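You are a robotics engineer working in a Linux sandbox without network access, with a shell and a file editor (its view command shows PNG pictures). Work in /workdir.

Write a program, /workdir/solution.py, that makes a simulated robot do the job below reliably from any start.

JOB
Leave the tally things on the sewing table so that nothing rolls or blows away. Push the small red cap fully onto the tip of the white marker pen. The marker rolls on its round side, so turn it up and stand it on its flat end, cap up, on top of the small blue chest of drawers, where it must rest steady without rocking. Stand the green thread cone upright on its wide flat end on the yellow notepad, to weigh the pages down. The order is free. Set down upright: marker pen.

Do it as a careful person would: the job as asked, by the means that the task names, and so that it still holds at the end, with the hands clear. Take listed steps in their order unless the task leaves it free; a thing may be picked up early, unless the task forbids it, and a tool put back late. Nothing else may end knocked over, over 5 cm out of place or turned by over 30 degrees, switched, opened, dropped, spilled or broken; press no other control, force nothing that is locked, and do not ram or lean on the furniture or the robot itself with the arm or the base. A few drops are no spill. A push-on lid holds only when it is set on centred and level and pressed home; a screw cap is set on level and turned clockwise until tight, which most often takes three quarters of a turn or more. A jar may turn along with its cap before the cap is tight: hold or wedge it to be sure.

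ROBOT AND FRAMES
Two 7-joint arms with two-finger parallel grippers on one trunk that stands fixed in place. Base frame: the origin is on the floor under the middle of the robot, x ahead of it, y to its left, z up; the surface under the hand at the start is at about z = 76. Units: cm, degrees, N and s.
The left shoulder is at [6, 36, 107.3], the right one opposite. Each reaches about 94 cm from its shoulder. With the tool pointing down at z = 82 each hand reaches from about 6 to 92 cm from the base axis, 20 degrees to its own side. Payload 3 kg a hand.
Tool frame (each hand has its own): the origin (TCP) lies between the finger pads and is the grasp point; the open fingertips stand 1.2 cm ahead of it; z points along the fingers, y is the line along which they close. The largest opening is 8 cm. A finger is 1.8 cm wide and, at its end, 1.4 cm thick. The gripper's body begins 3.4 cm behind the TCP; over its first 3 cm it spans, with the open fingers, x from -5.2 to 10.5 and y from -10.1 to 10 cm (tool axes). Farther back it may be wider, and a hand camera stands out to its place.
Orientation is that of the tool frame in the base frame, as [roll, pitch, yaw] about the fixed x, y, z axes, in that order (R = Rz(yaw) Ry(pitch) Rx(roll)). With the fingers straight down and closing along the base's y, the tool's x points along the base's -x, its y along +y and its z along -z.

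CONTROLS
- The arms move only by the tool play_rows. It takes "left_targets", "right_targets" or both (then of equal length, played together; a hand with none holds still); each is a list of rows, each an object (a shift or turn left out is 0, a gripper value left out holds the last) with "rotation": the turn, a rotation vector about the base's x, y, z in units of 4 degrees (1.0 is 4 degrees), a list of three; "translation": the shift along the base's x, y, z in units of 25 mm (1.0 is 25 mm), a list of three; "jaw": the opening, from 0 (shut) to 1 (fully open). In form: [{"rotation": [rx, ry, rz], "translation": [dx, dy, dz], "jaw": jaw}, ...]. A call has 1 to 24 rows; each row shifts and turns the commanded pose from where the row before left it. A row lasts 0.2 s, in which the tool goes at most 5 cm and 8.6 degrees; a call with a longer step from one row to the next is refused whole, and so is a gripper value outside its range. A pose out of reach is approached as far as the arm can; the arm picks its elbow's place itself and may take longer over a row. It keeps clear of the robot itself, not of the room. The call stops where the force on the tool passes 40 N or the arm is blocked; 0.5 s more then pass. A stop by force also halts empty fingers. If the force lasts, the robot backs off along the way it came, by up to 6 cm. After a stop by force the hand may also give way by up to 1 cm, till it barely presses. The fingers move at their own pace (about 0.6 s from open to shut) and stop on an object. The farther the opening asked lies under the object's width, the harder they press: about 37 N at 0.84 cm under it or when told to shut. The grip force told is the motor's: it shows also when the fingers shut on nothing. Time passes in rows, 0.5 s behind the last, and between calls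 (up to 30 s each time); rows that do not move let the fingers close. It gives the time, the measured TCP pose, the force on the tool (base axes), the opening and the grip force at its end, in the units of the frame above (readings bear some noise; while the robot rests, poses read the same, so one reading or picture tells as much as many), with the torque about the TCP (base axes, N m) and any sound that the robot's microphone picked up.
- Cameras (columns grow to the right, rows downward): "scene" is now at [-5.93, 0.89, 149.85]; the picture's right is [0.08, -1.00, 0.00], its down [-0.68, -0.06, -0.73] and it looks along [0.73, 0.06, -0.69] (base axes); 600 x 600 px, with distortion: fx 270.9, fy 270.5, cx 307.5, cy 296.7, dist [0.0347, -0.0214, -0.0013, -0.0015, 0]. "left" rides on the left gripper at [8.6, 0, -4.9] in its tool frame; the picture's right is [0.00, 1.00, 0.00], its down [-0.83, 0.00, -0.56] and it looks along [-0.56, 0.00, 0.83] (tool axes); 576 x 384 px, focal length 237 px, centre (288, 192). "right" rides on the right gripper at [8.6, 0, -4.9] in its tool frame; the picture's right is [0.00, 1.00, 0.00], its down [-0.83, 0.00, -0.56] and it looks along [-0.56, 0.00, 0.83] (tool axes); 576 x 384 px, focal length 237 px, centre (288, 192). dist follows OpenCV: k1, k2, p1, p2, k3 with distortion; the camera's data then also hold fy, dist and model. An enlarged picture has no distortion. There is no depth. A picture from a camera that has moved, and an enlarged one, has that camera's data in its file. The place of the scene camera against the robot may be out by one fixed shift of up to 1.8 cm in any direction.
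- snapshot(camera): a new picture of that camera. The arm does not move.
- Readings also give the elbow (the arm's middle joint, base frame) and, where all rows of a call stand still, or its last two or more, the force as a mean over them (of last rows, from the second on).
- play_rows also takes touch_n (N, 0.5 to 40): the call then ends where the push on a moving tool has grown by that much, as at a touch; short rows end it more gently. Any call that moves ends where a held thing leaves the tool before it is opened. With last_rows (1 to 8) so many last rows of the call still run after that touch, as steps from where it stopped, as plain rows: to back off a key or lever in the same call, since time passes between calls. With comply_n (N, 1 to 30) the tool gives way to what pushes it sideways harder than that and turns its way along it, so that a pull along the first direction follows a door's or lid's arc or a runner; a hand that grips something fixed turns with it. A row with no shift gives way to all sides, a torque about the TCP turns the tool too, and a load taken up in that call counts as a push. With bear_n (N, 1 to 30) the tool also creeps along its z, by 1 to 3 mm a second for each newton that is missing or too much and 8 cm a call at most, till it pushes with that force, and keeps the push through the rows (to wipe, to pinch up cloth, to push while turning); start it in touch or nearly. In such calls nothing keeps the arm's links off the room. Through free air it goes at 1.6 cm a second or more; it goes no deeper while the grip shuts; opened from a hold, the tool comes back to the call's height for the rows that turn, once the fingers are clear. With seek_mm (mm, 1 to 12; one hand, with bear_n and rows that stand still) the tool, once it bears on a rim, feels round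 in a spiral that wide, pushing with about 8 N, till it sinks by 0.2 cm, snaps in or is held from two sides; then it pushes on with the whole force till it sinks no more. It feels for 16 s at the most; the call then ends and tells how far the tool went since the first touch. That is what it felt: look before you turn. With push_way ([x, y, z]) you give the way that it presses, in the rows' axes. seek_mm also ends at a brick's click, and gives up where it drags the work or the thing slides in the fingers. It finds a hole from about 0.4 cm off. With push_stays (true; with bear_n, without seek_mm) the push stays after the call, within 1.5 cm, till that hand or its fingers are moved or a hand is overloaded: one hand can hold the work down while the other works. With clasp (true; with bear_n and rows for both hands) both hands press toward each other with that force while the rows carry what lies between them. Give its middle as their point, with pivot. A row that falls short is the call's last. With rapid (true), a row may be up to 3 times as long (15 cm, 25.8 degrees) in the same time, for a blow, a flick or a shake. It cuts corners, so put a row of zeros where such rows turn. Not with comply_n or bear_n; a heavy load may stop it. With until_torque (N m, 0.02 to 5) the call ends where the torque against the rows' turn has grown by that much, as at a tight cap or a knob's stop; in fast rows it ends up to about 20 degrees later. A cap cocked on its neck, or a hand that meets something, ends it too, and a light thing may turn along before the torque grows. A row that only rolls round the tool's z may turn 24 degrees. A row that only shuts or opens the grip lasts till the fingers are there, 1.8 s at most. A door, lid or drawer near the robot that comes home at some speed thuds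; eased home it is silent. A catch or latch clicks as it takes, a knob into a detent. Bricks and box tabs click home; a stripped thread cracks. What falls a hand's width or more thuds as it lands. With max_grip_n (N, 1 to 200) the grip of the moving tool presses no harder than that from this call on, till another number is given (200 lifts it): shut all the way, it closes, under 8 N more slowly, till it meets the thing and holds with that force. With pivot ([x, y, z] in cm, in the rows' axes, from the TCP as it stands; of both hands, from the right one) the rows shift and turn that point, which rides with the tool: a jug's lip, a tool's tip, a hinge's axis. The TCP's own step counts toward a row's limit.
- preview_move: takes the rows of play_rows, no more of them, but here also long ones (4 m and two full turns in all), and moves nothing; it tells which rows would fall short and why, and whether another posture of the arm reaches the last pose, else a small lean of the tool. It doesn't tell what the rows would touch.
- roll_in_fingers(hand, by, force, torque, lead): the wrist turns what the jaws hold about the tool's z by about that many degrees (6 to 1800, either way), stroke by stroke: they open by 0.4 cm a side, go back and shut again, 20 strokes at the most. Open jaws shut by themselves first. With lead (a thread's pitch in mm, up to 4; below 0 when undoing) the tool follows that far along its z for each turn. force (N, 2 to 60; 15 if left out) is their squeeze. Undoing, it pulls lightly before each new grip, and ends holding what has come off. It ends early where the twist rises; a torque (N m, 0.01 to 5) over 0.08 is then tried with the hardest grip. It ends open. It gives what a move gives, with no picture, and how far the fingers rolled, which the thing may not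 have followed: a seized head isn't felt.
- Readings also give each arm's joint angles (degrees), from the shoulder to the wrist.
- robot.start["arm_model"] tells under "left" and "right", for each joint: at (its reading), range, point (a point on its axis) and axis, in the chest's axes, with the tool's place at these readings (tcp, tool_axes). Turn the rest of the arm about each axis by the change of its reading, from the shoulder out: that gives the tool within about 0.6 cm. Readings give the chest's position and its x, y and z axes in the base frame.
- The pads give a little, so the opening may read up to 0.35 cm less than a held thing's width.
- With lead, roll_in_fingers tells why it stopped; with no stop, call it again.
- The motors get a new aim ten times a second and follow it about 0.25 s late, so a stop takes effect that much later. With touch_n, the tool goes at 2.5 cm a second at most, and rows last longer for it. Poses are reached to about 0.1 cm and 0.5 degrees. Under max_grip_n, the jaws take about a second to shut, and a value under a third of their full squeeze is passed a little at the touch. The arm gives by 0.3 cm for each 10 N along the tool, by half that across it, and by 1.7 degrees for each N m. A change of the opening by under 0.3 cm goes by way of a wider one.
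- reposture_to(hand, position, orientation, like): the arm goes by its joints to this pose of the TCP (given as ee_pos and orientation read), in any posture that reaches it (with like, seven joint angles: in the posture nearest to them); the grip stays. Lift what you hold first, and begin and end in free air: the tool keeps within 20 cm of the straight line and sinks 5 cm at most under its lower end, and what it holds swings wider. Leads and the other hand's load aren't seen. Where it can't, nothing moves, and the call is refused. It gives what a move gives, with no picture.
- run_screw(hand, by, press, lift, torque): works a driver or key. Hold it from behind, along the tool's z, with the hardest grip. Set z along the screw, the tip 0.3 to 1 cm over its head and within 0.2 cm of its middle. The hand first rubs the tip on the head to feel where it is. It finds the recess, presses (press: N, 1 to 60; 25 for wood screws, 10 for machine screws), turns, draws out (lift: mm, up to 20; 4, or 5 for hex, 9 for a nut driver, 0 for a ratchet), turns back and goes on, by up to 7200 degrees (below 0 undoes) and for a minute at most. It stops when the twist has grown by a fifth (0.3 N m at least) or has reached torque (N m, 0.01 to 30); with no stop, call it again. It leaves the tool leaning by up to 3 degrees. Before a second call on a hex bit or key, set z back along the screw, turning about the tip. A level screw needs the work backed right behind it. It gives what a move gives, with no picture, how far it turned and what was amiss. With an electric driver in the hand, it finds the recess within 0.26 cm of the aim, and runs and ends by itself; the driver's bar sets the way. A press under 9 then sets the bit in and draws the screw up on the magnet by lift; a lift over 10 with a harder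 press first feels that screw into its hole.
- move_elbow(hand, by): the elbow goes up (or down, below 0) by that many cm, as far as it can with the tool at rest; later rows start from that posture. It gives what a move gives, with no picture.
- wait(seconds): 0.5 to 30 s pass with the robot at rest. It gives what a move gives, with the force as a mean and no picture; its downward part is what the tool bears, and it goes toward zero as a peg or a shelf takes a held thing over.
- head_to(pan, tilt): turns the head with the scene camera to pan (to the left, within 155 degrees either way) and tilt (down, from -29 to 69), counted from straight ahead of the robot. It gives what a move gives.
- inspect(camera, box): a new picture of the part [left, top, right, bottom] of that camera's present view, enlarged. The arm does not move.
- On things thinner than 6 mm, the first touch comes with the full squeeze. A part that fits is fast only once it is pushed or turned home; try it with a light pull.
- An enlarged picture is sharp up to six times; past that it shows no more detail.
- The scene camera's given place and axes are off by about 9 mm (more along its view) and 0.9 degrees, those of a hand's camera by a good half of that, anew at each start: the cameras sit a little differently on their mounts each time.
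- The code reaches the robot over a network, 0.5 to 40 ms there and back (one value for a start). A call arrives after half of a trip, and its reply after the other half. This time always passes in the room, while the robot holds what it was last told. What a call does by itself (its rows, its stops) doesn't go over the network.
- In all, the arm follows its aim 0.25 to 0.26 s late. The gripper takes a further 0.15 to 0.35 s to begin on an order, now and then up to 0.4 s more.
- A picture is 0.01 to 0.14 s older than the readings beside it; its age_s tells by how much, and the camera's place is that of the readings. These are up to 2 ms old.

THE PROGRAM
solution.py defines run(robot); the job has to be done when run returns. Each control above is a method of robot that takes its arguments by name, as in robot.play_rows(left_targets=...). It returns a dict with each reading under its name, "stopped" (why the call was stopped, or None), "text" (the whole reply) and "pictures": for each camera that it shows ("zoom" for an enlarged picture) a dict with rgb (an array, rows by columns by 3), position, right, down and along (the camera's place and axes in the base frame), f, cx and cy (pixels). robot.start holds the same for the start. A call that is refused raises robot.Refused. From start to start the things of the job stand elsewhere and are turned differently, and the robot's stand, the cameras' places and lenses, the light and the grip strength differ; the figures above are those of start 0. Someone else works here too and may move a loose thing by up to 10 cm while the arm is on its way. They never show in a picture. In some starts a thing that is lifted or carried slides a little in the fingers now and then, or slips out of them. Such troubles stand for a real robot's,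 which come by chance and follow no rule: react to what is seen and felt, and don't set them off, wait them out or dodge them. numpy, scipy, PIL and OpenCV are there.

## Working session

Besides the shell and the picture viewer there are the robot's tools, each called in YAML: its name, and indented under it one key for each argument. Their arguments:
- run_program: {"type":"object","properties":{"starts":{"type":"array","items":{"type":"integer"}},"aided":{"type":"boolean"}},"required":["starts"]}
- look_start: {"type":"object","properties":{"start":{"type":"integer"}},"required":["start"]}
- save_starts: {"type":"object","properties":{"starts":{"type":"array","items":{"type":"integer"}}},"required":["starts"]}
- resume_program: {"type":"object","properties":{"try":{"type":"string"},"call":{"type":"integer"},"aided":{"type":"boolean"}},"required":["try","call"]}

Start 0 reads:
time: 0.0
left_ee_pos: [54.42, 31.03, 104.29]
left_orientation: [-180.0, 0.0, 179.9]
left_force: [0.0, -0.1, -0.1]
left_wrist_torque: [-0.01, -0.01, -0.02]
left_opening: 7.99
left_grip_force: 0.1
left_joint angles: [2.0, -8.6, 3.7, 132.8, 0.7, 55.7, 5.3]
left_elbow: [9.14, 35.19, 139.92]
right_ee_pos: [57.31, -20.1, 103.07]
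right_orientation: [-180.0, 0.0, -180.0]
right_force: [-0.4, 0.1, -0.2]
right_wrist_torque: [-0.01, 0.0, 0.0]
right_opening: 7.96
right_grip_force: 0.1
right_joint angles: [12.8, 0.7, 4.4, 123.9, -0.1, 55.4, 17.3]
right_elbow: [14.47, -33.46, 138.8]
chest position: [-0.03, -0.02, 107.32]
chest axes: [[1.0, -0.0004, 0.0], [0.0004, 1.0, 0.0], [0.0, 0.0, 1.0]]
head pan, tilt: [4.9, 43.3]
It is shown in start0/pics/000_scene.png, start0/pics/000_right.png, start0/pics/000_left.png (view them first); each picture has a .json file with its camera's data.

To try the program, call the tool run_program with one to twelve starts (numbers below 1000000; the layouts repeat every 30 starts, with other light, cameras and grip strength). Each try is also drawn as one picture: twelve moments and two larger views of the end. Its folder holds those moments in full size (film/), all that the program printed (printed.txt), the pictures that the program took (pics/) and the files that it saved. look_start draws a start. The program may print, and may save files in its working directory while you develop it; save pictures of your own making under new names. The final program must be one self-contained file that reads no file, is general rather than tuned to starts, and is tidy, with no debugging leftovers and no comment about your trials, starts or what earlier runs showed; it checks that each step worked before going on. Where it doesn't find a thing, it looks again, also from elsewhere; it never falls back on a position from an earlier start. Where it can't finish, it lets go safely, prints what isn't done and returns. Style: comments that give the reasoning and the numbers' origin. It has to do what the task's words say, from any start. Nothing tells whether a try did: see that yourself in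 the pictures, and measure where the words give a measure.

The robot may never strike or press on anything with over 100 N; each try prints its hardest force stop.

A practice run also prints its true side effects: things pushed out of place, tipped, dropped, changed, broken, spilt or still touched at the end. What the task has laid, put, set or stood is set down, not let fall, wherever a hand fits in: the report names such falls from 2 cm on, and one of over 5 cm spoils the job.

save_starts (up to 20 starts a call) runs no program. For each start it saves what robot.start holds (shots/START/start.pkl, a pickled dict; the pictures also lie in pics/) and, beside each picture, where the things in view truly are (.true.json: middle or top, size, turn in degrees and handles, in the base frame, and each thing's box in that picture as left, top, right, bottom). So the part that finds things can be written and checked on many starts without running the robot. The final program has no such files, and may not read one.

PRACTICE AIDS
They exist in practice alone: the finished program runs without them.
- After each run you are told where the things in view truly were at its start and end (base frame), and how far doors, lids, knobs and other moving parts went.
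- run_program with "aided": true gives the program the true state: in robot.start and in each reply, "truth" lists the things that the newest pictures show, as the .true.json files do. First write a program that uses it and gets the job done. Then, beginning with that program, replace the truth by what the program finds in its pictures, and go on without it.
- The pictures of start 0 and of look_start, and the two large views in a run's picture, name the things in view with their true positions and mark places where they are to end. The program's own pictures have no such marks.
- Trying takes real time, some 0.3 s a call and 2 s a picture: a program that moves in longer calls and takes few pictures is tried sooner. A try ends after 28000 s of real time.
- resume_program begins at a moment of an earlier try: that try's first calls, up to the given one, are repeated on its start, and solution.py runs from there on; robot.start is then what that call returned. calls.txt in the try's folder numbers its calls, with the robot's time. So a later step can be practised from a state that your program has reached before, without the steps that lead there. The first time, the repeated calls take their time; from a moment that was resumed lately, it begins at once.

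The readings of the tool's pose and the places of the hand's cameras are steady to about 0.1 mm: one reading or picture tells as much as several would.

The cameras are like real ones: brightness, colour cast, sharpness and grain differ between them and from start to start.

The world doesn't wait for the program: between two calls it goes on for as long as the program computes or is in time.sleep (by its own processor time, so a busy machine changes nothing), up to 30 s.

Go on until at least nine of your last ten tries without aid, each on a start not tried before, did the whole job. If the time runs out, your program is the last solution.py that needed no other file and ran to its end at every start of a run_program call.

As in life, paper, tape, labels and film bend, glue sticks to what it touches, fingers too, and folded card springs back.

```bash
cd /workdir; ls -laR . | head -50; cat start0/pics/*.json; nproc; python3 -c "import cv2,scipy,numpy;print(cv2.__version__,scipy.__version__,numpy.__version__)"
```

```text
.:
total 16
drwxr-xr-x  4 agent agent 4096 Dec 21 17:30 .
drwxr-xr-x 22 root  root  4096 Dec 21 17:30 ..
drwxr-xr-x  2 agent agent 4096 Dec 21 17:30 pics
drwxr-xr-x  3 agent agent 4096 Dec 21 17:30 start0

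./pics:
total 8
drwxr-xr-x 2 agent agent 4096 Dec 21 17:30 .
drwxr-xr-x 4 agent agent 4096 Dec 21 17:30 ..

./start0:
total 12
drwxr-xr-x 3 agent agent 4096 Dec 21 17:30 .
drwxr-xr-x 4 agent agent 4096 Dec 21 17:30 ..
drwxr-xr-x 2 agent agent 4096 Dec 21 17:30 pics

./start0/pics:
total 1000
drwxr-xr-x 2 agent agent   4096 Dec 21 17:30 .
drwxr-xr-x 3 agent agent   4096 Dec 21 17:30 ..
-rw-r--r-- 1 agent agent    193 Jan  1  1970 000_left.json
-rw-r--r-- 1 agent agent 277667 Jan  1  1970 000_left.png
-rw-r--r-- 1 agent agent    192 Jan  1  1970 000_right.json
-rw-r--r-- 1 agent agent 285988 Jan  1  1970 000_right.png
-rw-r--r-- 1 agent agent    274 Jan  1  1970 000_scene.json
-rw-r--r-- 1 agent agent 434621 Jan  1  1970 000_scene.png
{"position": [45.77, 30.99, 109.21], "right": [0.0002, 1.0, 0.0004], "down": [0.8259, -0.0003, 0.5637], "along": [0.5637, 0.0003, -0.8259], "f": 236.8, "cx": 288.0, "cy": 192.0, "age_s": 0.054}{"position": [48.64, -20.16, 107.99], "right": [-0.0002, 1.0, 0.0006], "down": [0.8259, -0.0, 0.5637], "along": [0.5637, 0.0006, -0.8259], "f": 236.8, "cx": 288.0, "cy": 192.0, "age_s": 0.052}{"position": [-5.93, 0.89, 149.85], "right": [0.0846, -0.9964, 0.0], "down": [-0.6827, -0.058, -0.7284], "along": [0.7257, 0.0616, -0.6852], "f": 270.9, "cx": 307.5, "cy": 296.7, "fy": 270.5, "dist": [0.0347, -0.0214, -0.0013, -0.0015, 0], "model": "radial", "age_s": 0.054}2
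4.12.0 1.16.1 2.3.5
```

View /workdir/start0/pics/000_scene.png

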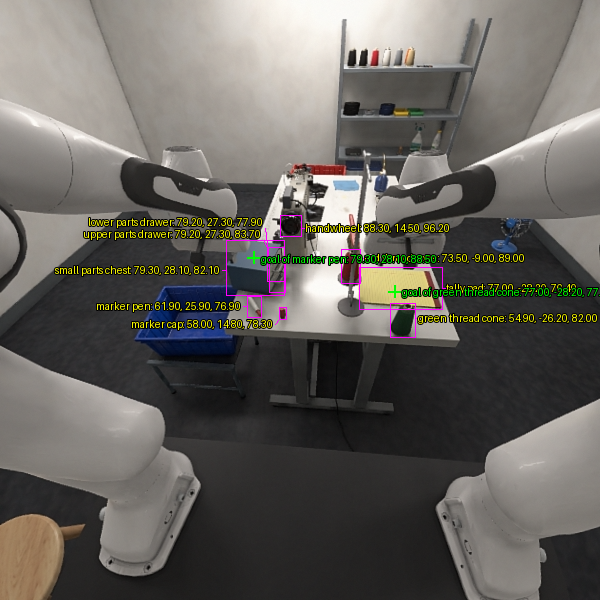

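View /workdir/start0/pics/000_right.png

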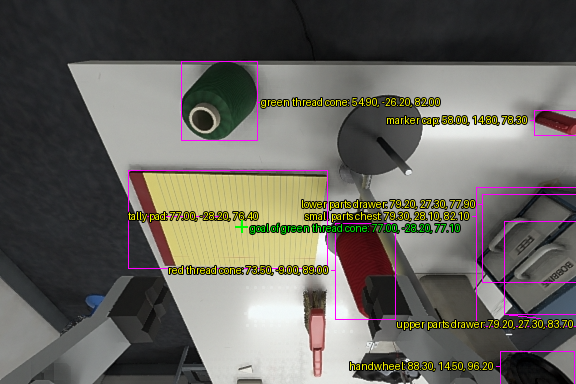

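View /workdir/start0/pics/000_left.png

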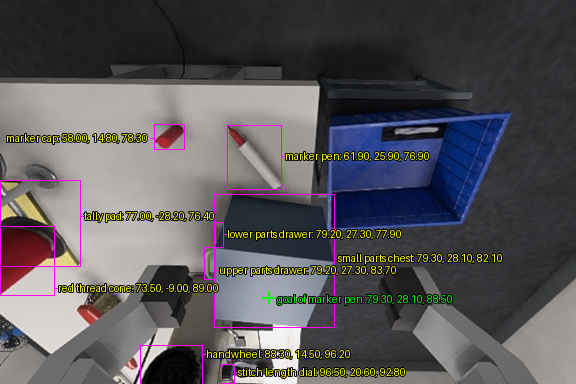

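save_starts:
  starts: [0,1,2,3,4,5,6,7,8,9,10,11,12,13,14,15,16,17,18,19]

```text
shots/0: start.pkl, pics/000_scene.true.json, pics/000_right.true.json, pics/000_left.true.json
shots/1: start.pkl, pics/000_scene.true.json, pics/000_right.true.json, pics/000_left.true.json
shots/2: start.pkl, pics/000_scene.true.json, pics/000_right.true.json, pics/000_left.true.json
shots/3: start.pkl, pics/000_scene.true.json, pics/000_right.true.json, pics/000_left.true.json
shots/4: start.pkl, pics/000_scene.true.json, pics/000_right.true.json, pics/000_left.true.json
shots/5: start.pkl, pics/000_scene.true.json, pics/000_right.true.json, pics/000_left.true.json
shots/6: start.pkl, pics/000_scene.true.json, pics/000_right.true.json, pics/000_left.true.json
shots/7: start.pkl, pics/000_scene.true.json, pics/000_right.true.json, pics/000_left.true.json
shots/8: start.pkl, pics/000_scene.true.json, pics/000_right.true.json, pics/000_left.true.json
shots/9: start.pkl, pics/000_scene.true.json, pics/000_right.true.json, pics/000_left.true.json
shots/10: start.pkl, pics/000_scene.true.json, pics/000_right.true.json, pics/000_left.true.json
shots/11: start.pkl, pics/000_scene.true.json, pics/000_right.true.json, pics/000_left.true.json
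shots/12: start.pkl, pics/000_scene.true.json, pics/000_right.true.json, pics/000_left.true.json
shots/13: start.pkl, pics/000_scene.true.json, pics/000_right.true.json, pics/000_left.true.json
shots/14: start.pkl, pics/000_scene.true.json, pics/000_right.true.json, pics/000_left.true.json
shots/15: start.pkl, pics/000_scene.true.json, pics/000_right.true.json, pics/000_left.true.json
shots/16: start.pkl, pics/000_scene.true.json, pics/000_right.true.json, pics/000_left.true.json
shots/17: start.pkl, pics/000_scene.true.json, pics/000_right.true.json, pics/000_left.true.json
shots/18: start.pkl, pics/000_scene.true.json, pics/000_right.true.json, pics/000_left.true.json
shots/19: start.pkl, pics/000_scene.true.json, pics/000_right.true.json, pics/000_left.true.json
```

look_start:
  start: 1

```text
time: 0.0
left_ee_pos: [60.07, 33.16, 103.03]
left_orientation: [180.0, 0.0, 179.9]
left_force: [0.2, -1.1, -0.1]
left_wrist_torque: [-0.02, -0.02, -0.02]
left_opening: 8.02
left_grip_force: 0.1
left_joint angles: [4.0, 1.4, -1.0, 123.1, 0.0, 55.5, 2.9]
left_elbow: [15.0, 35.64, 138.42]
right_ee_pos: [60.63, -29.08, 111.6]
right_orientation: [-180.0, 0.0, -180.0]
right_force: [0.2, 0.0, -0.4]
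right_wrist_torque: [0.0, 0.0, 0.0]
right_opening: 8.0
right_grip_force: 0.0
right_joint angles: [5.4, -1.2, 1.8, 113.3, 0.0, 67.9, 7.2]
right_elbow: [13.53, -35.04, 138.91]
chest position: [0.01, -0.01, 107.29]
chest axes: [[1.0, -0.0004, 0.0], [0.0004, 1.0, 0.0], [0.0, 0.0, 1.0]]
head pan, tilt: [8.1, 48.1]
pictures: runs/002_start1/pics/000_scene.png, runs/002_start1/pics/000_right.png, runs/002_start1/pics/000_left.png
```

```bash
cd /workdir; cat shots/0/pics/000_scene.true.json; echo; cat shots/0/pics/000_left.true.json; echo; python3 -c "
import pickle
d=pickle.load(open('shots/0/start.pkl','rb'))
for k,v in d.items():
    if k=='pictures':
        for c,p in v.items(): print(c,{a:(b if a!='rgb' else b.shape) for a,b in p.items()})
    else: print(k,v)
"; ls shots/0/pics
```

```text
{"time_s": 0.0, "things": [{"name": "marker pen", "centre": [61.9, 25.9, 76.9], "size": [1.8, 1.8, 12.2], "yaw": 124.0, "tilt": 90, "foot_top_z": [75.6, 78.1], "box": [247, 296, 261, 317]}, {"name": "small parts chest", "centre": [79.3, 28.1, 82.1], "size": [16.0, 18.0, 12.2], "yaw": -99.0, "tilt": 0, "foot_top_z": [76.0, 88.2], "box": [226, 240, 284, 295]}, {"name": "green thread cone", "centre": [54.9, -26.2, 82.0], "size": [6.8, 6.8, 12.0], "yaw": -90.0, "tilt": 0, "foot_top_z": [76.0, 88.0], "box": [390, 303, 415, 337]}, {"name": "tally pad", "centre": [77.0, -28.2, 76.4], "size": [21.0, 29.7, 0.8], "yaw": 179.0, "tilt": 0, "foot_top_z": [76.0, 76.8], "box": [359, 267, 442, 309]}, {"name": "red thread cone", "centre": [73.5, -9.0, 89.0], "size": [6.8, 6.8, 12.0], "yaw": 180.0, "tilt": 0, "foot_top_z": [83.0, 95.0], "box": [341, 249, 360, 283]}, {"name": "marker cap", "centre": [58.0, 14.8, 78.3], "size": [1.8, 2.2, 4.7], "yaw": 180.0, "tilt": 0, "foot_top_z": [76.0, 80.7], "box":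 [279, 307, 286, 319]}, {"name": "upper parts drawer", "centre": [79.2, 27.3, 83.7], "handles": [[77.6, 17.9, 83.8]], "moves": "slides", "axis": [-0.16, -0.99, 0.0], "now": 0.0, "shut_open": [0.0, 11.0], "box": [267, 247, 284, 281]}, {"name": "lower parts drawer", "centre": [79.2, 27.3, 77.9], "handles": [[77.6, 17.9, 78.0]], "moves": "slides", "axis": [-0.16, -0.99, 0.0], "now": 0.0, "shut_open": [0.0, 11.0], "box": [269, 259, 285, 292]}, {"name": "handwheel", "centre": [88.3, 14.5, 96.2], "handles": [[87.8, 14.5, 96.2]], "moves": "turns", "axis": [-1.0, 0.0, 0.0], "pivot": [88.0, 14.5, 96.2], "now": 0.0, "shut_open": [0.0, 360.0], "box": [280, 215, 301, 236]}, {"name": "stitch length dial", "centre": [96.5, 20.6, 92.8], "handles": [[96.5, 20.7, 92.8]], "moves": "turns", "axis": [0.0, -1.0, 0.0], "pivot": [96.5, 20.7, 92.8], "now": -15.0, "shut_open": [-105.0, 105.0]}]}
{"time_s": 0.0, "things": [{"name": "marker pen", "centre": [61.9, 25.9, 76.9], "size": [1.8, 1.8, 12.2], "yaw": 124.0, "tilt": 90, "foot_top_z": [75.6, 78.1], "box": [227, 125, 281, 189]}, {"name": "small parts chest", "centre": [79.3, 28.1, 82.1], "size": [16.0, 18.0, 12.2], "yaw": -99.0, "tilt": 0, "foot_top_z": [76.0, 88.2], "box": [214, 194, 334, 327]}, {"name": "green thread cone", "centre": [54.9, -26.2, 82.0], "size": [6.8, 6.8, 12.0], "yaw": -90.0, "tilt": 0, "foot_top_z": [76.0, 88.0]}, {"name": "tally pad", "centre": [77.0, -28.2, 76.4], "size": [21.0, 29.7, 0.8], "yaw": 179.0, "tilt": 0, "foot_top_z": [76.0, 76.8], "box": [0, 180, 80, 266]}, {"name": "red thread cone", "centre": [73.5, -9.0, 89.0], "size": [6.8, 6.8, 12.0], "yaw": 180.0, "tilt": 0, "foot_top_z": [83.0, 95.0], "box": [0, 226, 54, 295]}, {"name": "marker cap", "centre": [58.0, 14.8, 78.3], "size": [1.8, 2.2, 4.7], "yaw": 180.0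, "tilt": 0, "foot_top_z": [76.0, 80.7], "box": [154, 124, 184, 149]}, {"name": "upper parts drawer", "centre": [79.2, 27.3, 83.7], "handles": [[77.6, 17.9, 83.8]], "moves": "slides", "axis": [-0.16, -0.99, 0.0], "now": 0.0, "shut_open": [0.0, 11.0], "box": [204, 247, 215, 279]}, {"name": "lower parts drawer", "centre": [79.2, 27.3, 77.9], "handles": [[77.6, 17.9, 78.0]], "moves": "slides", "axis": [-0.16, -0.99, 0.0], "now": 0.0, "shut_open": [0.0, 11.0], "box": [214, 222, 223, 247]}, {"name": "handwheel", "centre": [88.3, 14.5, 96.2], "handles": [[87.8, 14.5, 96.2]], "moves": "turns", "axis": [-1.0, 0.0, 0.0], "pivot": [88.0, 14.5, 96.2], "now": 0.0, "shut_open": [0.0, 360.0], "box": [140, 345, 202, 384]}, {"name": "stitch length dial", "centre": [96.5, 20.6, 92.8], "handles": [[96.5, 20.7, 92.8]], "moves": "turns", "axis": [0.0, -1.0, 0.0], "pivot": [96.5, 20.7, 92.8], "now": -15.0, "shut_open": [-105.0, 105.0], "box": [221, 364, 234, 383]}]}
stopped None
text time: 0.0
left_ee_pos: [54.42, 31.03, 104.29]
left_orientation: [-180.0, 0.0, 179.9]
left_force: [0.0, -0.1, -0.1]
left_wrist_torque: [-0.01, -0.01, -0.02]
left_opening: 7.99
left_grip_force: 0.1
left_joint angles: [2.0, -8.6, 3.7, 132.8, 0.7, 55.7, 5.3]
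left_elbow: [9.14, 35.19, 139.92]
right_ee_pos: [57.31, -20.1, 103.07]
right_orientation: [-180.0, 0.0, -180.0]
right_force: [-0.4, 0.1, -0.2]
right_wrist_torque: [-0.01, 0.0, 0.0]
right_opening: 7.96
right_grip_force: 0.1
right_joint angles: [12.8, 0.7, 4.4, 123.9, -0.1, 55.4, 17.3]
right_elbow: [14.47, -33.46, 138.8]
chest position: [-0.03, -0.02, 107.32]
chest axes: [[1.0, -0.0004, 0.0], [0.0004, 1.0, 0.0], [0.0, 0.0, 1.0]]
head pan, tilt: [4.9, 43.3]
time 0.0
left_ee_pos [54.42, 31.03, 104.29]
left_orientation [-180.0, 0.0, 179.9]
left_force [0.0, -0.1, -0.1]
left_wrist_torque [-0.01, -0.01, -0.02]
left_opening 7.99
left_grip_force 0.1
left_joint angles [2.0, -8.6, 3.7, 132.8, 0.7, 55.7, 5.3]
left_elbow [9.14, 35.19, 139.92]
right_ee_pos [57.31, -20.1, 103.07]
right_orientation [-180.0, 0.0, -180.0]
right_force [-0.4, 0.1, -0.2]
right_wrist_torque [-0.01, 0.0, 0.0]
right_opening 7.96
right_grip_force 0.1
right_joint angles [12.8, 0.7, 4.4, 123.9, -0.1, 55.4, 17.3]
right_elbow [14.47, -33.46, 138.8]
chest position [-0.03, -0.02, 107.32]
chest axes [[1.0, -0.0004, 0.0], [0.0004, 1.0, 0.0], [0.0, 0.0, 1.0]]
head pan, tilt [4.9, 43.3]
scene {'position': array([ -5.93,   0.89, 149.85]), 'right': array([ 0.0846, -0.9964,  0.    ]), 'down': array([-0.6827, -0.058 , -0.7284]), 'along': array([ 0.7257,  0.0616, -0.6852]), 'f': 270.9, 'cx': 307.5, 'cy': 296.7, 'fy': 270.5, 'dist': array([ 0.0347, -0.0214, -0.0013, -0.0015,  0.    ]), 'model': 'radial', 'age_s': 0.054, 'rgb': (600, 600, 3)}
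right {'position': array([ 48.64, -20.16, 107.99]), 'right': array([-2.e-04,  1.e+00,  6.e-04]), 'down': array([ 0.8259, -0.    ,  0.5637]), 'along': array([ 5.637e-01,  6.000e-04, -8.259e-01]), 'f': 236.8, 'cx': 288.0, 'cy': 192.0, 'age_s': 0.052, 'rgb': (384, 576, 3)}
left {'position': array([ 45.77,  30.99, 109.21]), 'right': array([2.e-04, 1.e+00, 4.e-04]), 'down': array([ 8.259e-01, -3.000e-04,  5.637e-01]), 'along': array([ 5.637e-01,  3.000e-04, -8.259e-01]), 'f': 236.8, 'cx': 288.0, 'cy': 192.0, 'age_s': 0.054, 'rgb': (384, 576, 3)}
arm_model {'left': {'at': [2.0, -8.55, 3.74, 132.79, 0.67, 55.75, 5.29], 'range': [[-164.0, 164.0], [-99.0, 99.0], [-164.0, 164.0], [6.0, 174.0], [-164.0, 164.0], [-33.0, 179.0], [-209.0, 119.0]], 'point': [[6.0, 36.0, 0.0], [6.0, 36.0, 0.0], [1.3, 36.16, 31.25], [9.42, 35.34, 32.47], [45.64, 31.88, 17.68], [45.64, 31.88, 17.68], [54.4, 31.06, 6.98]], 'axis': [[0.0, 0.0, -1.0], [0.0348, 0.9994, 0.0], [0.1486, -0.0052, -0.9889], [0.0992, 0.995, 0.0097], [-0.823, 0.0765, 0.5629], [0.0926, 0.9957, 0.0], [0.0, 0.0, 1.0]], 'slides': [False, False, False, False, False, False, False], 'tcp': [54.4, 31.06, -3.02], 'tool_axes': [[-1.0, 0.0005, 0.0], [0.0005, 1.0, 0.0], [0.0, 0.0, -1.0]]}, 'right': {'at': [12.85, 0.72, 4.39, 123.91, -0.07, 55.36, 17.29], 'range': [[-164.0, 164.0], [-99.0, 99.0], [-164.0, 164.0], [6.0, 174.0], [-164.0, 164.0], [-33.0, 179.0], [-209.0, 119.0]], 'point': [[6.0, -36.0, 0.0], [6.0, -36.0, 0.0], [6.39, -35.91, 31.6], [14.27, -33.47, 31.49], [48.92, -22.7, 16.46], [48.92, -22.7, 16.46], [57.33, -20.09, 5.76]], 'axis': [[0.0, 0.0, 1.0], [-0.2223, 0.975, 0.0], [0.0123, 0.0028, 0.9999], [-0.2963, 0.9551, 0.001], [0.7857, 0.2443, -0.5683], [-0.297, 0.9549, -0.0001], [0.0001, 0.0, -1.0]], 'slides': [False, False, False, False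, False, False, False], 'tcp': [57.33, -20.09, -4.24], 'tool_axes': [[-1.0, 0.0003, -0.0001], [0.0003, 1.0, 0.0], [0.0001, 0.0, -1.0]]}}
000_left.json
000_left.png
000_left.true.json
000_right.json
000_right.png
000_right.true.json
000_scene.json
000_scene.png
000_scene.true.json
```

save_starts:
  starts: [20,21,22,23,24,25,26,27,28,29]

```text
shots/20: start.pkl, pics/000_scene.true.json, pics/000_right.true.json, pics/000_left.true.json
shots/21: start.pkl, pics/000_scene.true.json, pics/000_right.true.json, pics/000_left.true.json
shots/22: start.pkl, pics/000_scene.true.json, pics/000_right.true.json, pics/000_left.true.json
shots/23: start.pkl, pics/000_scene.true.json, pics/000_right.true.json, pics/000_left.true.json
shots/24: start.pkl, pics/000_scene.true.json, pics/000_right.true.json, pics/000_left.true.json
shots/25: start.pkl, pics/000_scene.true.json, pics/000_right.true.json, pics/000_left.true.json
shots/26: start.pkl, pics/000_scene.true.json, pics/000_right.true.json, pics/000_left.true.json
shots/27: start.pkl, pics/000_scene.true.json, pics/000_right.true.json, pics/000_left.true.json
shots/28: start.pkl, pics/000_scene.true.json, pics/000_right.true.json, pics/000_left.true.json
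shots/29: start.pkl, pics/000_scene.true.json, pics/000_right.true.json, pics/000_left.true.json
```

```bash
cd /workdir; cat > summ.py <<'E'
import json,pickle
for s in range(30):
    th={}
    for c in ['scene','left','right']:
        for t in json.load(open(f'shots/{s}/pics/000_{c}.true.json'))['things']: th[t['name']]=t
    d=pickle.load(open(f'shots/{s}/start.pkl','rb'))
    print(s,d['left_ee_pos'],d['right_ee_pos'],d['head pan, tilt'])
    for n,t in th.items():
        if 'size' in t: print('    ',n,t['centre'],t['size'],t['yaw'],t['tilt'],t['foot_top_z'])
E
python3 summ.py
python3 -c "
from PIL import Image
for c in ['left','right']:
  for k in range(2):
    ims=[Image.open(f'shots/{s}/pics/000_{c}.png') for s in range(15*k,15*k+15)]
    W=Image.new('RGB',(576*3,384*5))
    for i,m in enumerate(ims): W.paste(m,(576*(i%3),384*(i//3)))
    W.save(f'pics/all_{c}{k}.png')
W=Image.new('RGB',(6*320,5*260))
for s in range(30):
    W.paste(Image.open(f'shots/{s}/pics/000_scene.png').crop((150,130,470,390)),(320*(s%6),260*(s//6)))
W.save('pics/all_scene.png')
"
```

```text
0 [54.42, 31.03, 104.29] [57.31, -20.1, 103.07] [4.9, 43.3]
     marker pen [61.9, 25.9, 76.9] [1.8, 1.8, 12.2] 124.0 90 [75.6, 78.1]
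     small parts chest [79.3, 28.1, 82.1] [16.0, 18.0, 12.2] -99.0 0 [76.0, 88.2]
     green thread cone [54.9, -26.2, 82.0] [6.8, 6.8, 12.0] -90.0 0 [76.0, 88.0]
     tally pad [77.0, -28.2, 76.4] [21.0, 29.7, 0.8] 179.0 0 [76.0, 76.8]
     red thread cone [73.5, -9.0, 89.0] [6.8, 6.8, 12.0] 180.0 0 [83.0, 95.0]
     marker cap [58.0, 14.8, 78.3] [1.8, 2.2, 4.7] 180.0 0 [76.0, 80.7]
1 [60.07, 33.16, 103.03] [60.63, -29.08, 111.6] [8.1, 48.1]
     marker pen [61.9, 30.9, 76.9] [1.8, 1.8, 12.2] 124.0 90 [75.6, 78.1]
     small parts chest [78.5, 12.6, 82.1] [16.0, 18.0, 12.2] 126.0 0 [76.0, 88.2]
     green thread cone [55.0, -27.3, 82.0] [6.8, 6.8, 12.0] -87.0 0 [76.0, 88.0]
     tally pad [81.7, -22.1, 76.4] [21.0, 29.7, 0.8] -177.0 0 [76.0, 76.8]
     marker cap [58.0, 19.8, 78.3] [1.8, 2.2, 4.7] 180.0 0 [76.0, 80.7]
     red thread cone [73.5, -4.0, 89.0] [6.8, 6.8, 12.0] 180.0 0 [83.0, 95.0]
2 [50.79, 18.26, 111.28] [56.32, -35.96, 103.3] [-13.3, 47.7]
     marker pen [66.9, 25.9, 76.9] [1.8, 1.8, 12.2] 124.0 90 [75.6, 78.1]
     small parts chest [83.1, 5.2, 82.1] [16.0, 18.0, 12.2] -179.0 0 [76.0, 88.2]
     green thread cone [62.7, -40.8, 82.0] [6.8, 6.8, 12.0] -163.0 0 [76.0, 88.0]
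     tally pad [94.3, -33.2, 76.4] [21.0, 29.7, 0.8] -175.0 0 [76.0, 76.8]
     marker cap [63.0, 14.8, 78.3] [1.8, 2.2, 4.7] 180.0 0 [76.0, 80.7]
     red thread cone [78.5, -9.0, 89.0] [6.8, 6.8, 12.0] 180.0 0 [83.0, 95.0]
3 [47.03, 27.79, 107.12] [59.61, -18.24, 112.54] [6.7, 50.5]
     marker pen [61.9, 35.9, 76.9] [1.8, 1.8, 12.2] 124.0 90 [75.6, 78.1]
     small parts chest [79.4, 24.6, 82.1] [16.0, 18.0, 12.2] 80.0 0 [76.0, 88.2]
     green thread cone [59.2, -25.9, 82.0] [6.8, 6.8, 12.0] 170.0 0 [76.0, 88.0]
     tally pad [78.5, -18.4, 76.4] [21.0, 29.7, 0.8] 13.0 0 [76.0, 76.8]
     marker cap [58.0, 24.8, 78.3] [1.8, 2.2, 4.7] 180.0 0 [76.0, 80.7]
     red thread cone [73.5, 1.0, 89.0] [6.8, 6.8, 12.0] 180.0 0 [83.0, 95.0]
4 [56.27, 28.17, 105.17] [53.34, -20.76, 104.14] [2.9, 42.8]
     marker pen [61.8, 30.9, 76.9] [1.8, 1.8, 12.2] 124.0 90 [75.6, 78.1]
     small parts chest [81.9, 20.8, 82.1] [16.0, 18.0, 12.2] -95.0 0 [76.0, 88.2]
     green thread cone [56.0, -16.7, 82.0] [6.8, 6.8, 12.0] 17.0 0 [76.0, 88.0]
     tally pad [75.3, -28.9, 76.4] [21.0, 29.7, 0.8] 5.0 0 [76.0, 76.8]
     marker cap [58.0, 19.8, 78.3] [1.8, 2.2, 4.7] -180.0 0 [76.0, 80.7]
     red thread cone [73.5, -4.0, 89.0] [6.8, 6.8, 12.0] -180.0 0 [83.0, 95.0]
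5 [55.67, 18.66, 103.61] [53.12, -25.59, 104.48] [-2.6, 50.9]
     marker pen [61.8, 25.9, 76.9] [1.8, 1.8, 12.2] 124.0 90 [75.6, 78.1]
     small parts chest [70.5, 8.1, 82.1] [16.0, 18.0, 12.2] -1.0 0 [76.0, 88.2]
     green thread cone [60.0, -22.6, 82.0] [6.8, 6.8, 12.0] -90.0 0 [76.0, 88.0]
     tally pad [85.7, -32.7, 76.4] [21.0, 29.7, 0.8] 71.0 0 [76.0, 76.8]
     marker cap [58.0, 14.8, 78.3] [1.8, 2.2, 4.7] -180.0 0 [76.0, 80.7]
     red thread cone [73.5, -9.0, 89.0] [6.8, 6.8, 12.0] -180.0 0 [83.0, 95.0]
6 [49.46, 23.07, 106.93] [61.55, -24.96, 106.54] [-9.1, 42.5]
     marker pen [66.9, 25.9, 76.9] [1.8, 1.8, 12.2] 124.0 90 [75.6, 78.1]
     small parts chest [82.9, 10.3, 82.1] [16.0, 18.0, 12.2] 5.0 0 [76.0, 88.2]
     green thread cone [62.8, -33.6, 82.0] [6.8, 6.8, 12.0] -168.0 0 [76.0, 88.0]
     tally pad [86.7, -31.6, 76.4] [21.0, 29.7, 0.8] 180.0 0 [76.0, 76.8]
     red thread cone [78.5, -9.0, 89.0] [6.8, 6.8, 12.0] 180.0 0 [83.0, 95.0]
     marker cap [63.0, 14.8, 78.3] [1.8, 2.2, 4.7] 180.0 0 [76.0, 80.7]
7 [61.25, 24.18, 113.25] [60.46, -28.63, 104.28] [-2.2, 38.9]
     marker pen [61.8, 25.9, 76.9] [1.8, 1.8, 12.2] 124.0 90 [75.6, 78.1]
     small parts chest [80.4, 26.8, 82.1] [16.0, 18.0, 12.2] -19.0 0 [76.0, 88.2]
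     green thread cone [55.3, -21.8, 82.0] [6.8, 6.8, 12.0] -85.0 0 [76.0, 88.0]
     tally pad [77.4, -36.1, 76.4] [21.0, 29.7, 0.8] 98.0 0 [76.0, 76.8]
     red thread cone [73.5, -9.0, 89.0] [6.8, 6.8, 12.0] -180.0 0 [83.0, 95.0]
     marker cap [58.0, 14.8, 78.3] [1.8, 2.2, 4.7] -180.0 0 [76.0, 80.7]
8 [51.7, 24.88, 110.03] [57.55, -14.27, 102.77] [-4.2, 48.1]
     marker pen [61.9, 30.9, 76.9] [1.8, 1.8, 12.2] 124.0 90 [75.6, 78.1]
     small parts chest [75.6, 13.1, 82.1] [16.0, 18.0, 12.2] -67.0 0 [76.0, 88.2]
     green thread cone [58.7, -22.5, 82.0] [6.8, 6.8, 12.0] 165.0 0 [76.0, 88.0]
     tally pad [78.3, -21.9, 76.4] [21.0, 29.7, 0.8] 174.0 0 [76.0, 76.8]
     red thread cone [73.5, -4.0, 89.0] [6.8, 6.8, 12.0] 180.0 0 [83.0, 95.0]
     marker cap [58.0, 19.8, 78.3] [1.8, 2.2, 4.7] 180.0 0 [76.0, 80.7]
9 [50.7, 20.63, 112.92] [48.98, -21.41, 104.99] [-3.6, 45.8]
     marker pen [66.9, 30.9, 76.9] [1.8, 1.8, 12.2] 124.0 90 [75.6, 78.1]
     small parts chest [85.0, 15.0, 82.1] [16.0, 18.0, 12.2] -16.0 0 [76.0, 88.2]
     green thread cone [63.2, -25.9, 82.0] [6.8, 6.8, 12.0] 117.0 0 [76.0, 88.0]
     tally pad [84.0, -24.2, 76.4] [21.0, 29.7, 0.8] 16.0 0 [76.0, 76.8]
     marker cap [63.0, 19.8, 78.3] [1.8, 2.2, 4.7] 180.0 0 [76.0, 80.7]
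     red thread cone [78.5, -4.0, 89.0] [6.8, 6.8, 12.0] 180.0 0 [83.0, 95.0]
10 [49.05, 23.96, 111.98] [56.54, -24.84, 106.92] [5.6, 43.5]
     marker pen [66.9, 30.9, 76.9] [1.8, 1.8, 12.2] 124.0 90 [75.6, 78.1]
     small parts chest [83.9, 12.3, 82.1] [16.0, 18.0, 12.2] 8.0 0 [76.0, 88.2]
     green thread cone [60.7, -22.1, 82.0] [6.8, 6.8, 12.0] 121.0 0 [76.0, 88.0]
     tally pad [91.4, -25.0, 76.4] [21.0, 29.7, 0.8] -81.0 0 [76.0, 76.8]
     red thread cone [78.5, -4.0, 89.0] [6.8, 6.8, 12.0] 180.0 0 [83.0, 95.0]
     marker cap [63.0, 19.8, 78.3] [1.8, 2.2, 4.7] 180.0 0 [76.0, 80.7]
11 [56.52, 28.84, 104.52] [49.48, -19.04, 111.58] [-0.1, 49.9]
     marker pen [61.9, 35.9, 76.9] [1.8, 1.8, 12.2] 124.0 90 [75.6, 78.1]
     small parts chest [74.0, 19.0, 82.1] [16.0, 18.0, 12.2] 180.0 0 [76.0, 88.2]
     green thread cone [55.8, -31.6, 82.0] [6.8, 6.8, 12.0] -108.0 0 [76.0, 88.0]
     tally pad [86.9, -19.5, 76.4] [21.0, 29.7, 0.8] -79.0 0 [76.0, 76.8]
     marker cap [58.0, 24.8, 78.3] [1.8, 2.2, 4.7] 180.0 0 [76.0, 80.7]
     red thread cone [73.5, 1.0, 89.0] [6.8, 6.8, 12.0] 180.0 0 [83.0, 95.0]
12 [58.28, 35.29, 106.97] [51.74, -17.74, 111.68] [-1.7, 50.3]
     marker pen [61.9, 35.9, 76.9] [1.8, 1.8, 12.2] 124.0 90 [75.6, 78.1]
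     small parts chest [80.6, 34.7, 82.1] [16.0, 18.0, 12.2] 1.0 0 [76.0, 88.2]
     green thread cone [57.7, -20.4, 82.0] [6.8, 6.8, 12.0] 144.0 0 [76.0, 88.0]
     tally pad [76.0, -22.6, 76.4] [21.0, 29.7, 0.8] -4.0 0 [76.0, 76.8]
     marker cap [58.0, 24.8, 78.3] [1.8, 2.2, 4.7] 180.0 0 [76.0, 80.7]
     red thread cone [73.5, 1.0, 89.0] [6.8, 6.8, 12.0] 180.0 0 [83.0, 95.0]
13 [56.7, 29.62, 106.3] [57.66, -25.02, 112.46] [0.3, 45.5]
     marker pen [61.9, 30.9, 76.9] [1.8, 1.8, 12.2] 124.0 90 [75.6, 78.1]
     small parts chest [76.8, 14.5, 82.1] [16.0, 18.0, 12.2] 175.0 0 [76.0, 88.2]
     green thread cone [56.8, -30.4, 82.0] [6.8, 6.8, 12.0] 118.0 0 [76.0, 88.0]
     tally pad [81.9, -23.2, 76.4] [21.0, 29.7, 0.8] 7.0 0 [76.0, 76.8]
     marker cap [58.0, 19.8, 78.3] [1.8, 2.2, 4.7] 180.0 0 [76.0, 80.7]
     red thread cone [73.5, -4.0, 89.0] [6.8, 6.8, 12.0] 180.0 0 [83.0, 95.0]
14 [6.88, 77.97, 107.84] [69.43, -36.0, 107.86] [34.4, 36.5]
     marker pen [18.3, 69.1, 76.9] [1.8, 1.8, 12.2] 169.0 90 [75.6, 78.1]
     small parts chest [38.7, 61.9, 82.1] [16.0, 18.0, 12.2] -128.0 0 [76.0, 88.2]
     green thread cone [58.3, 23.3, 82.0] [6.8, 6.8, 12.0] -122.0 0 [76.0, 88.0]
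     tally pad [76.5, 42.9, 76.4] [21.0, 29.7, 0.8] -21.0 0 [76.0, 76.8]
     marker cap [23.5, 58.6, 78.3] [1.8, 2.2, 4.7] -135.0 0 [76.0, 80.7]
15 [50.28, 28.4, 102.64] [56.16, -19.03, 108.51] [0.1, 45.0]
     marker pen [66.9, 35.9, 76.9] [1.8, 1.8, 12.2] 124.0 90 [75.6, 78.1]
     small parts chest [86.1, 26.6, 82.1] [16.0, 18.0, 12.2] -106.0 0 [76.0, 88.2]
     green thread cone [62.0, -15.0, 82.0] [6.8, 6.8, 12.0] 180.0 0 [76.0, 88.0]
     tally pad [81.4, -15.7, 76.4] [21.0, 29.7, 0.8] 162.0 0 [76.0, 76.8]
     marker cap [63.0, 24.8, 78.3] [1.8, 2.2, 4.7] 180.0 0 [76.0, 80.7]
     red thread cone [78.5, 1.0, 89.0] [6.8, 6.8, 12.0] 180.0 0 [83.0, 95.0]
     spare presser foot [82.5, 25.5, 78.1] [1.5, 3.2, 2.2] -106.0 0 [77.0, 79.2]
16 [63.04, 26.28, 109.38] [61.29, -21.31, 107.26] [-5.4, 33.8]
     marker pen [66.8, 30.9, 76.9] [1.8, 1.8, 12.2] 124.0 90 [75.6, 78.1]
     small parts chest [87.2, 23.1, 82.1] [16.0, 18.0, 12.2] 168.0 0 [76.0, 88.2]
     green thread cone [63.6, -31.5, 82.0] [6.8, 6.8, 12.0] -135.0 0 [76.0, 88.0]
     tally pad [84.1, -18.6, 76.4] [21.0, 29.7, 0.8] 13.0 0 [76.0, 76.8]
     red thread cone [78.5, -4.0, 89.0] [6.8, 6.8, 12.0] -180.0 0 [83.0, 95.0]
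     marker cap [63.0, 19.8, 78.3] [1.8, 2.2, 4.7] -180.0 0 [76.0, 80.7]
17 [54.35, 21.79, 107.83] [53.95, -19.32, 111.64] [-2.9, 37.9]
     marker pen [61.9, 30.9, 76.9] [1.8, 1.8, 12.2] 124.0 90 [75.6, 78.1]
     small parts chest [76.6, 11.4, 82.1] [16.0, 18.0, 12.2] -14.0 0 [76.0, 88.2]
     green thread cone [70.6, -32.1, 82.0] [6.8, 6.8, 12.0] 46.0 0 [76.0, 88.0]
     tally pad [92.9, -29.4, 76.4] [21.0, 29.7, 0.8] -93.0 0 [76.0, 76.8]
     marker cap [58.0, 19.8, 78.3] [1.8, 2.2, 4.7] 180.0 0 [76.0, 80.7]
     red thread cone [73.5, -4.0, 89.0] [6.8, 6.8, 12.0] 180.0 0 [83.0, 95.0]
18 [57.95, 30.19, 105.02] [48.21, -22.71, 109.0] [-3.8, 35.3]
     marker pen [61.9, 30.9, 76.9] [1.8, 1.8, 12.2] 124.0 90 [75.6, 78.1]
     small parts chest [81.8, 18.2, 82.1] [16.0, 18.0, 12.2] -87.0 0 [76.0, 88.2]
     green thread cone [59.0, -28.0, 82.0] [6.8, 6.8, 12.0] 91.0 0 [76.0, 88.0]
     tally pad [79.0, -21.3, 76.4] [21.0, 29.7, 0.8] 1.0 0 [76.0, 76.8]
     marker cap [58.0, 19.8, 78.3] [1.8, 2.2, 4.7] 180.0 0 [76.0, 80.7]
     red thread cone [73.5, -4.0, 89.0] [6.8, 6.8, 12.0] 180.0 0 [83.0, 95.0]
19 [46.75, 23.91, 106.21] [45.4, -24.16, 104.41] [-12.0, 32.3]
     marker pen [61.8, 25.9, 76.9] [1.8, 1.8, 12.2] 124.0 90 [75.6, 78.1]
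     small parts chest [71.9, 7.6, 82.1] [16.0, 18.0, 12.2] -105.0 0 [76.0, 88.2]
     green thread cone [56.6, -20.9, 82.0] [6.8, 6.8, 12.0] -180.0 0 [76.0, 88.0]
     tally pad [78.5, -31.8, 76.4] [21.0, 29.7, 0.8] -160.0 0 [76.0, 76.8]
     marker cap [58.0, 14.8, 78.3] [1.8, 2.2, 4.7] -180.0 0 [76.0, 80.7]
     red thread cone [73.5, -9.0, 89.0] [6.8, 6.8, 12.0] -180.0 0 [83.0, 95.0]
20 [48.84, 32.6, 112.47] [59.36, -16.73, 111.41] [1.4, 44.9]
     marker pen [61.9, 35.9, 76.9] [1.8, 1.8, 12.2] 124.0 90 [75.6, 78.1]
     small parts chest [79.1, 14.9, 82.1] [16.0, 18.0, 12.2] 84.0 0 [76.0, 88.2]
     green thread cone [56.1, -12.8, 82.0] [6.8, 6.8, 12.0] -30.0 0 [76.0, 88.0]
     tally pad [92.0, -22.2, 76.4] [21.0, 29.7, 0.8] -85.0 0 [76.0, 76.8]
     red thread cone [73.5, 1.0, 89.0] [6.8, 6.8, 12.0] 180.0 0 [83.0, 95.0]
     marker cap [58.0, 24.8, 78.3] [1.8, 2.2, 4.7] 180.0 0 [76.0, 80.7]
21 [54.66, 17.85, 103.37] [47.89, -24.66, 106.9] [-5.6, 42.8]
     marker pen [61.9, 30.9, 76.9] [1.8, 1.8, 12.2] 124.0 90 [75.6, 78.1]
     small parts chest [79.3, 12.4, 82.1] [16.0, 18.0, 12.2] 120.0 0 [76.0, 88.2]
     green thread cone [59.4, -34.6, 82.0] [6.8, 6.8, 12.0] -171.0 0 [76.0, 88.0]
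     tally pad [81.4, -25.8, 76.4] [21.0, 29.7, 0.8] -86.0 0 [76.0, 76.8]
     marker cap [58.0, 19.8, 78.3] [1.8, 2.2, 4.7] 180.0 0 [76.0, 80.7]
     red thread cone [73.5, -4.0, 89.0] [6.8, 6.8, 12.0] 180.0 0 [83.0, 95.0]
22 [59.74, 30.89, 102.95] [57.45, -20.04, 109.88] [6.6, 53.9]
     marker pen [61.9, 30.9, 76.9] [1.8, 1.8, 12.2] 124.0 90 [75.6, 78.1]
     small parts chest [71.1, 12.9, 82.1] [16.0, 18.0, 12.2] 165.0 0 [76.0, 88.2]
     green thread cone [57.4, -26.6, 82.0] [6.8, 6.8, 12.0] 175.0 0 [76.0, 88.0]
     tally pad [96.3, -30.5, 76.4] [21.0, 29.7, 0.8] 89.0 0 [76.0, 76.8]
     marker cap [58.0, 19.8, 78.3] [1.8, 2.2, 4.7] 180.0 0 [76.0, 80.7]
     red thread cone [73.5, -4.0, 89.0] [6.8, 6.8, 12.0] 180.0 0 [83.0, 95.0]
23 [54.6, 15.63, 106.82] [53.39, -30.29, 111.05] [-4.2, 32.7]
     marker pen [66.8, 25.9, 76.9] [1.8, 1.8, 12.2] 124.0 90 [75.6, 78.1]
     small parts chest [82.0, 7.5, 82.1] [16.0, 18.0, 12.2] -53.0 0 [76.0, 88.2]
     green thread cone [64.0, -31.4, 82.0] [6.8, 6.8, 12.0] 23.0 0 [76.0, 88.0]
     tally pad [85.9, -34.0, 76.4] [21.0, 29.7, 0.8] 87.0 0 [76.0, 76.8]
     marker cap [63.0, 14.8, 78.3] [1.8, 2.2, 4.7] -180.0 0 [76.0, 80.7]
     red thread cone [78.5, -9.0, 89.0] [6.8, 6.8, 12.0] -180.0 0 [83.0, 95.0]
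24 [61.84, 25.96, 106.86] [62.32, -21.9, 108.03] [-2.9, 40.7]
     marker pen [61.9, 30.9, 76.9] [1.8, 1.8, 12.2] 124.0 90 [75.6, 78.1]
     small parts chest [81.3, 24.4, 82.1] [16.0, 18.0, 12.2] 153.0 0 [76.0, 88.2]
     green thread cone [57.0, -34.8, 82.0] [6.8, 6.8, 12.0] -105.0 0 [76.0, 88.0]
     tally pad [77.0, -24.8, 76.4] [21.0, 29.7, 0.8] -16.0 0 [76.0, 76.8]
     red thread cone [73.5, -4.0, 89.0] [6.8, 6.8, 12.0] 180.0 0 [83.0, 95.0]
     marker cap [58.0, 19.8, 78.3] [1.8, 2.2, 4.7] 180.0 0 [76.0, 80.7]
25 [48.85, 22.93, 110.74] [52.68, -21.6, 107.62] [0.5, 44.0]
     marker pen [66.8, 30.9, 76.9] [1.8, 1.8, 12.2] 124.0 90 [75.6, 78.1]
     small parts chest [85.1, 29.2, 82.1] [16.0, 18.0, 12.2] -170.0 0 [76.0, 88.2]
     green thread cone [62.2, -28.8, 82.0] [6.8, 6.8, 12.0] -103.0 0 [76.0, 88.0]
     tally pad [83.0, -26.0, 76.4] [21.0, 29.7, 0.8] -90.0 0 [76.0, 76.8]
     marker cap [63.0, 19.8, 78.3] [1.8, 2.2, 4.7] -180.0 0 [76.0, 80.7]
     red thread cone [78.5, -4.0, 89.0] [6.8, 6.8, 12.0] -180.0 0 [83.0, 95.0]
26 [57.3, 33.09, 108.59] [63.56, -20.19, 104.05] [2.6, 49.5]
     marker pen [66.8, 35.9, 76.9] [1.8, 1.8, 12.2] 124.0 90 [75.6, 78.1]
     small parts chest [83.5, 15.7, 82.1] [16.0, 18.0, 12.2] 98.0 0 [76.0, 88.2]
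     green thread cone [61.6, -9.2, 82.0] [6.8, 6.8, 12.0] 38.0 0 [76.0, 88.0]
     tally pad [82.2, -23.4, 76.4] [21.0, 29.7, 0.8] -174.0 0 [76.0, 76.8]
     red thread cone [78.5, 1.0, 89.0] [6.8, 6.8, 12.0] -180.0 0 [83.0, 95.0]
     marker cap [63.0, 24.8, 78.3] [1.8, 2.2, 4.7] -180.0 0 [76.0, 80.7]
27 [54.03, 36.95, 112.63] [62.8, -20.41, 103.8] [4.4, 32.3]
     marker pen [61.9, 30.9, 76.9] [1.8, 1.8, 12.2] 124.0 90 [75.6, 78.1]
     small parts chest [78.4, 25.6, 82.1] [16.0, 18.0, 12.2] -90.0 0 [76.0, 88.2]
     green thread cone [62.3, -14.0, 82.0] [6.8, 6.8, 12.0] -26.0 0 [76.0, 88.0]
     tally pad [79.9, -20.4, 76.4] [21.0, 29.7, 0.8] 3.0 0 [76.0, 76.8]
     red thread cone [73.5, -4.0, 89.0] [6.8, 6.8, 12.0] 180.0 0 [83.0, 95.0]
     marker cap [58.0, 19.8, 78.3] [1.8, 2.2, 4.7] 180.0 0 [76.0, 80.7]
     spare presser foot [75.2, 23.6, 78.1] [1.5, 3.2, 2.2] -90.0 0 [77.0, 79.2]
28 [45.68, 25.32, 112.7] [50.95, -20.23, 108.36] [-5.5, 55.5]
     marker pen [61.9, 30.9, 76.9] [1.8, 1.8, 12.2] 124.0 90 [75.6, 78.1]
     small parts chest [77.3, 14.7, 82.1] [16.0, 18.0, 12.2] -88.0 0 [76.0, 88.2]
     green thread cone [55.8, -32.6, 82.0] [6.8, 6.8, 12.0] -38.0 0 [76.0, 88.0]
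     tally pad [73.4, -26.1, 76.4] [21.0, 29.7, 0.8] -176.0 0 [76.0, 76.8]
     red thread cone [73.5, -4.0, 89.0] [6.8, 6.8, 12.0] 180.0 0 [83.0, 95.0]
     marker cap [58.0, 19.8, 78.3] [1.8, 2.2, 4.7] 180.0 0 [76.0, 80.7]
29 [52.91, 17.31, 103.61] [56.8, -20.83, 106.1] [-9.2, 42.4]
     marker pen [61.9, 25.9, 76.9] [1.8, 1.8, 12.2] 124.0 90 [75.6, 78.1]
     small parts chest [80.5, 18.0, 82.1] [16.0, 18.0, 12.2] -85.0 0 [76.0, 88.2]
     green thread cone [57.0, -36.2, 82.0] [6.8, 6.8, 12.0] 29.0 0 [76.0, 88.0]
     tally pad [89.4, -31.9, 76.4] [21.0, 29.7, 0.8] -6.0 0 [76.0, 76.8]
     marker cap [58.0, 14.8, 78.3] [1.8, 2.2, 4.7] 180.0 0 [76.0, 80.7]
     red thread cone [73.5, -9.0, 89.0] [6.8, 6.8, 12.0] 180.0 0 [83.0, 95.0]
```

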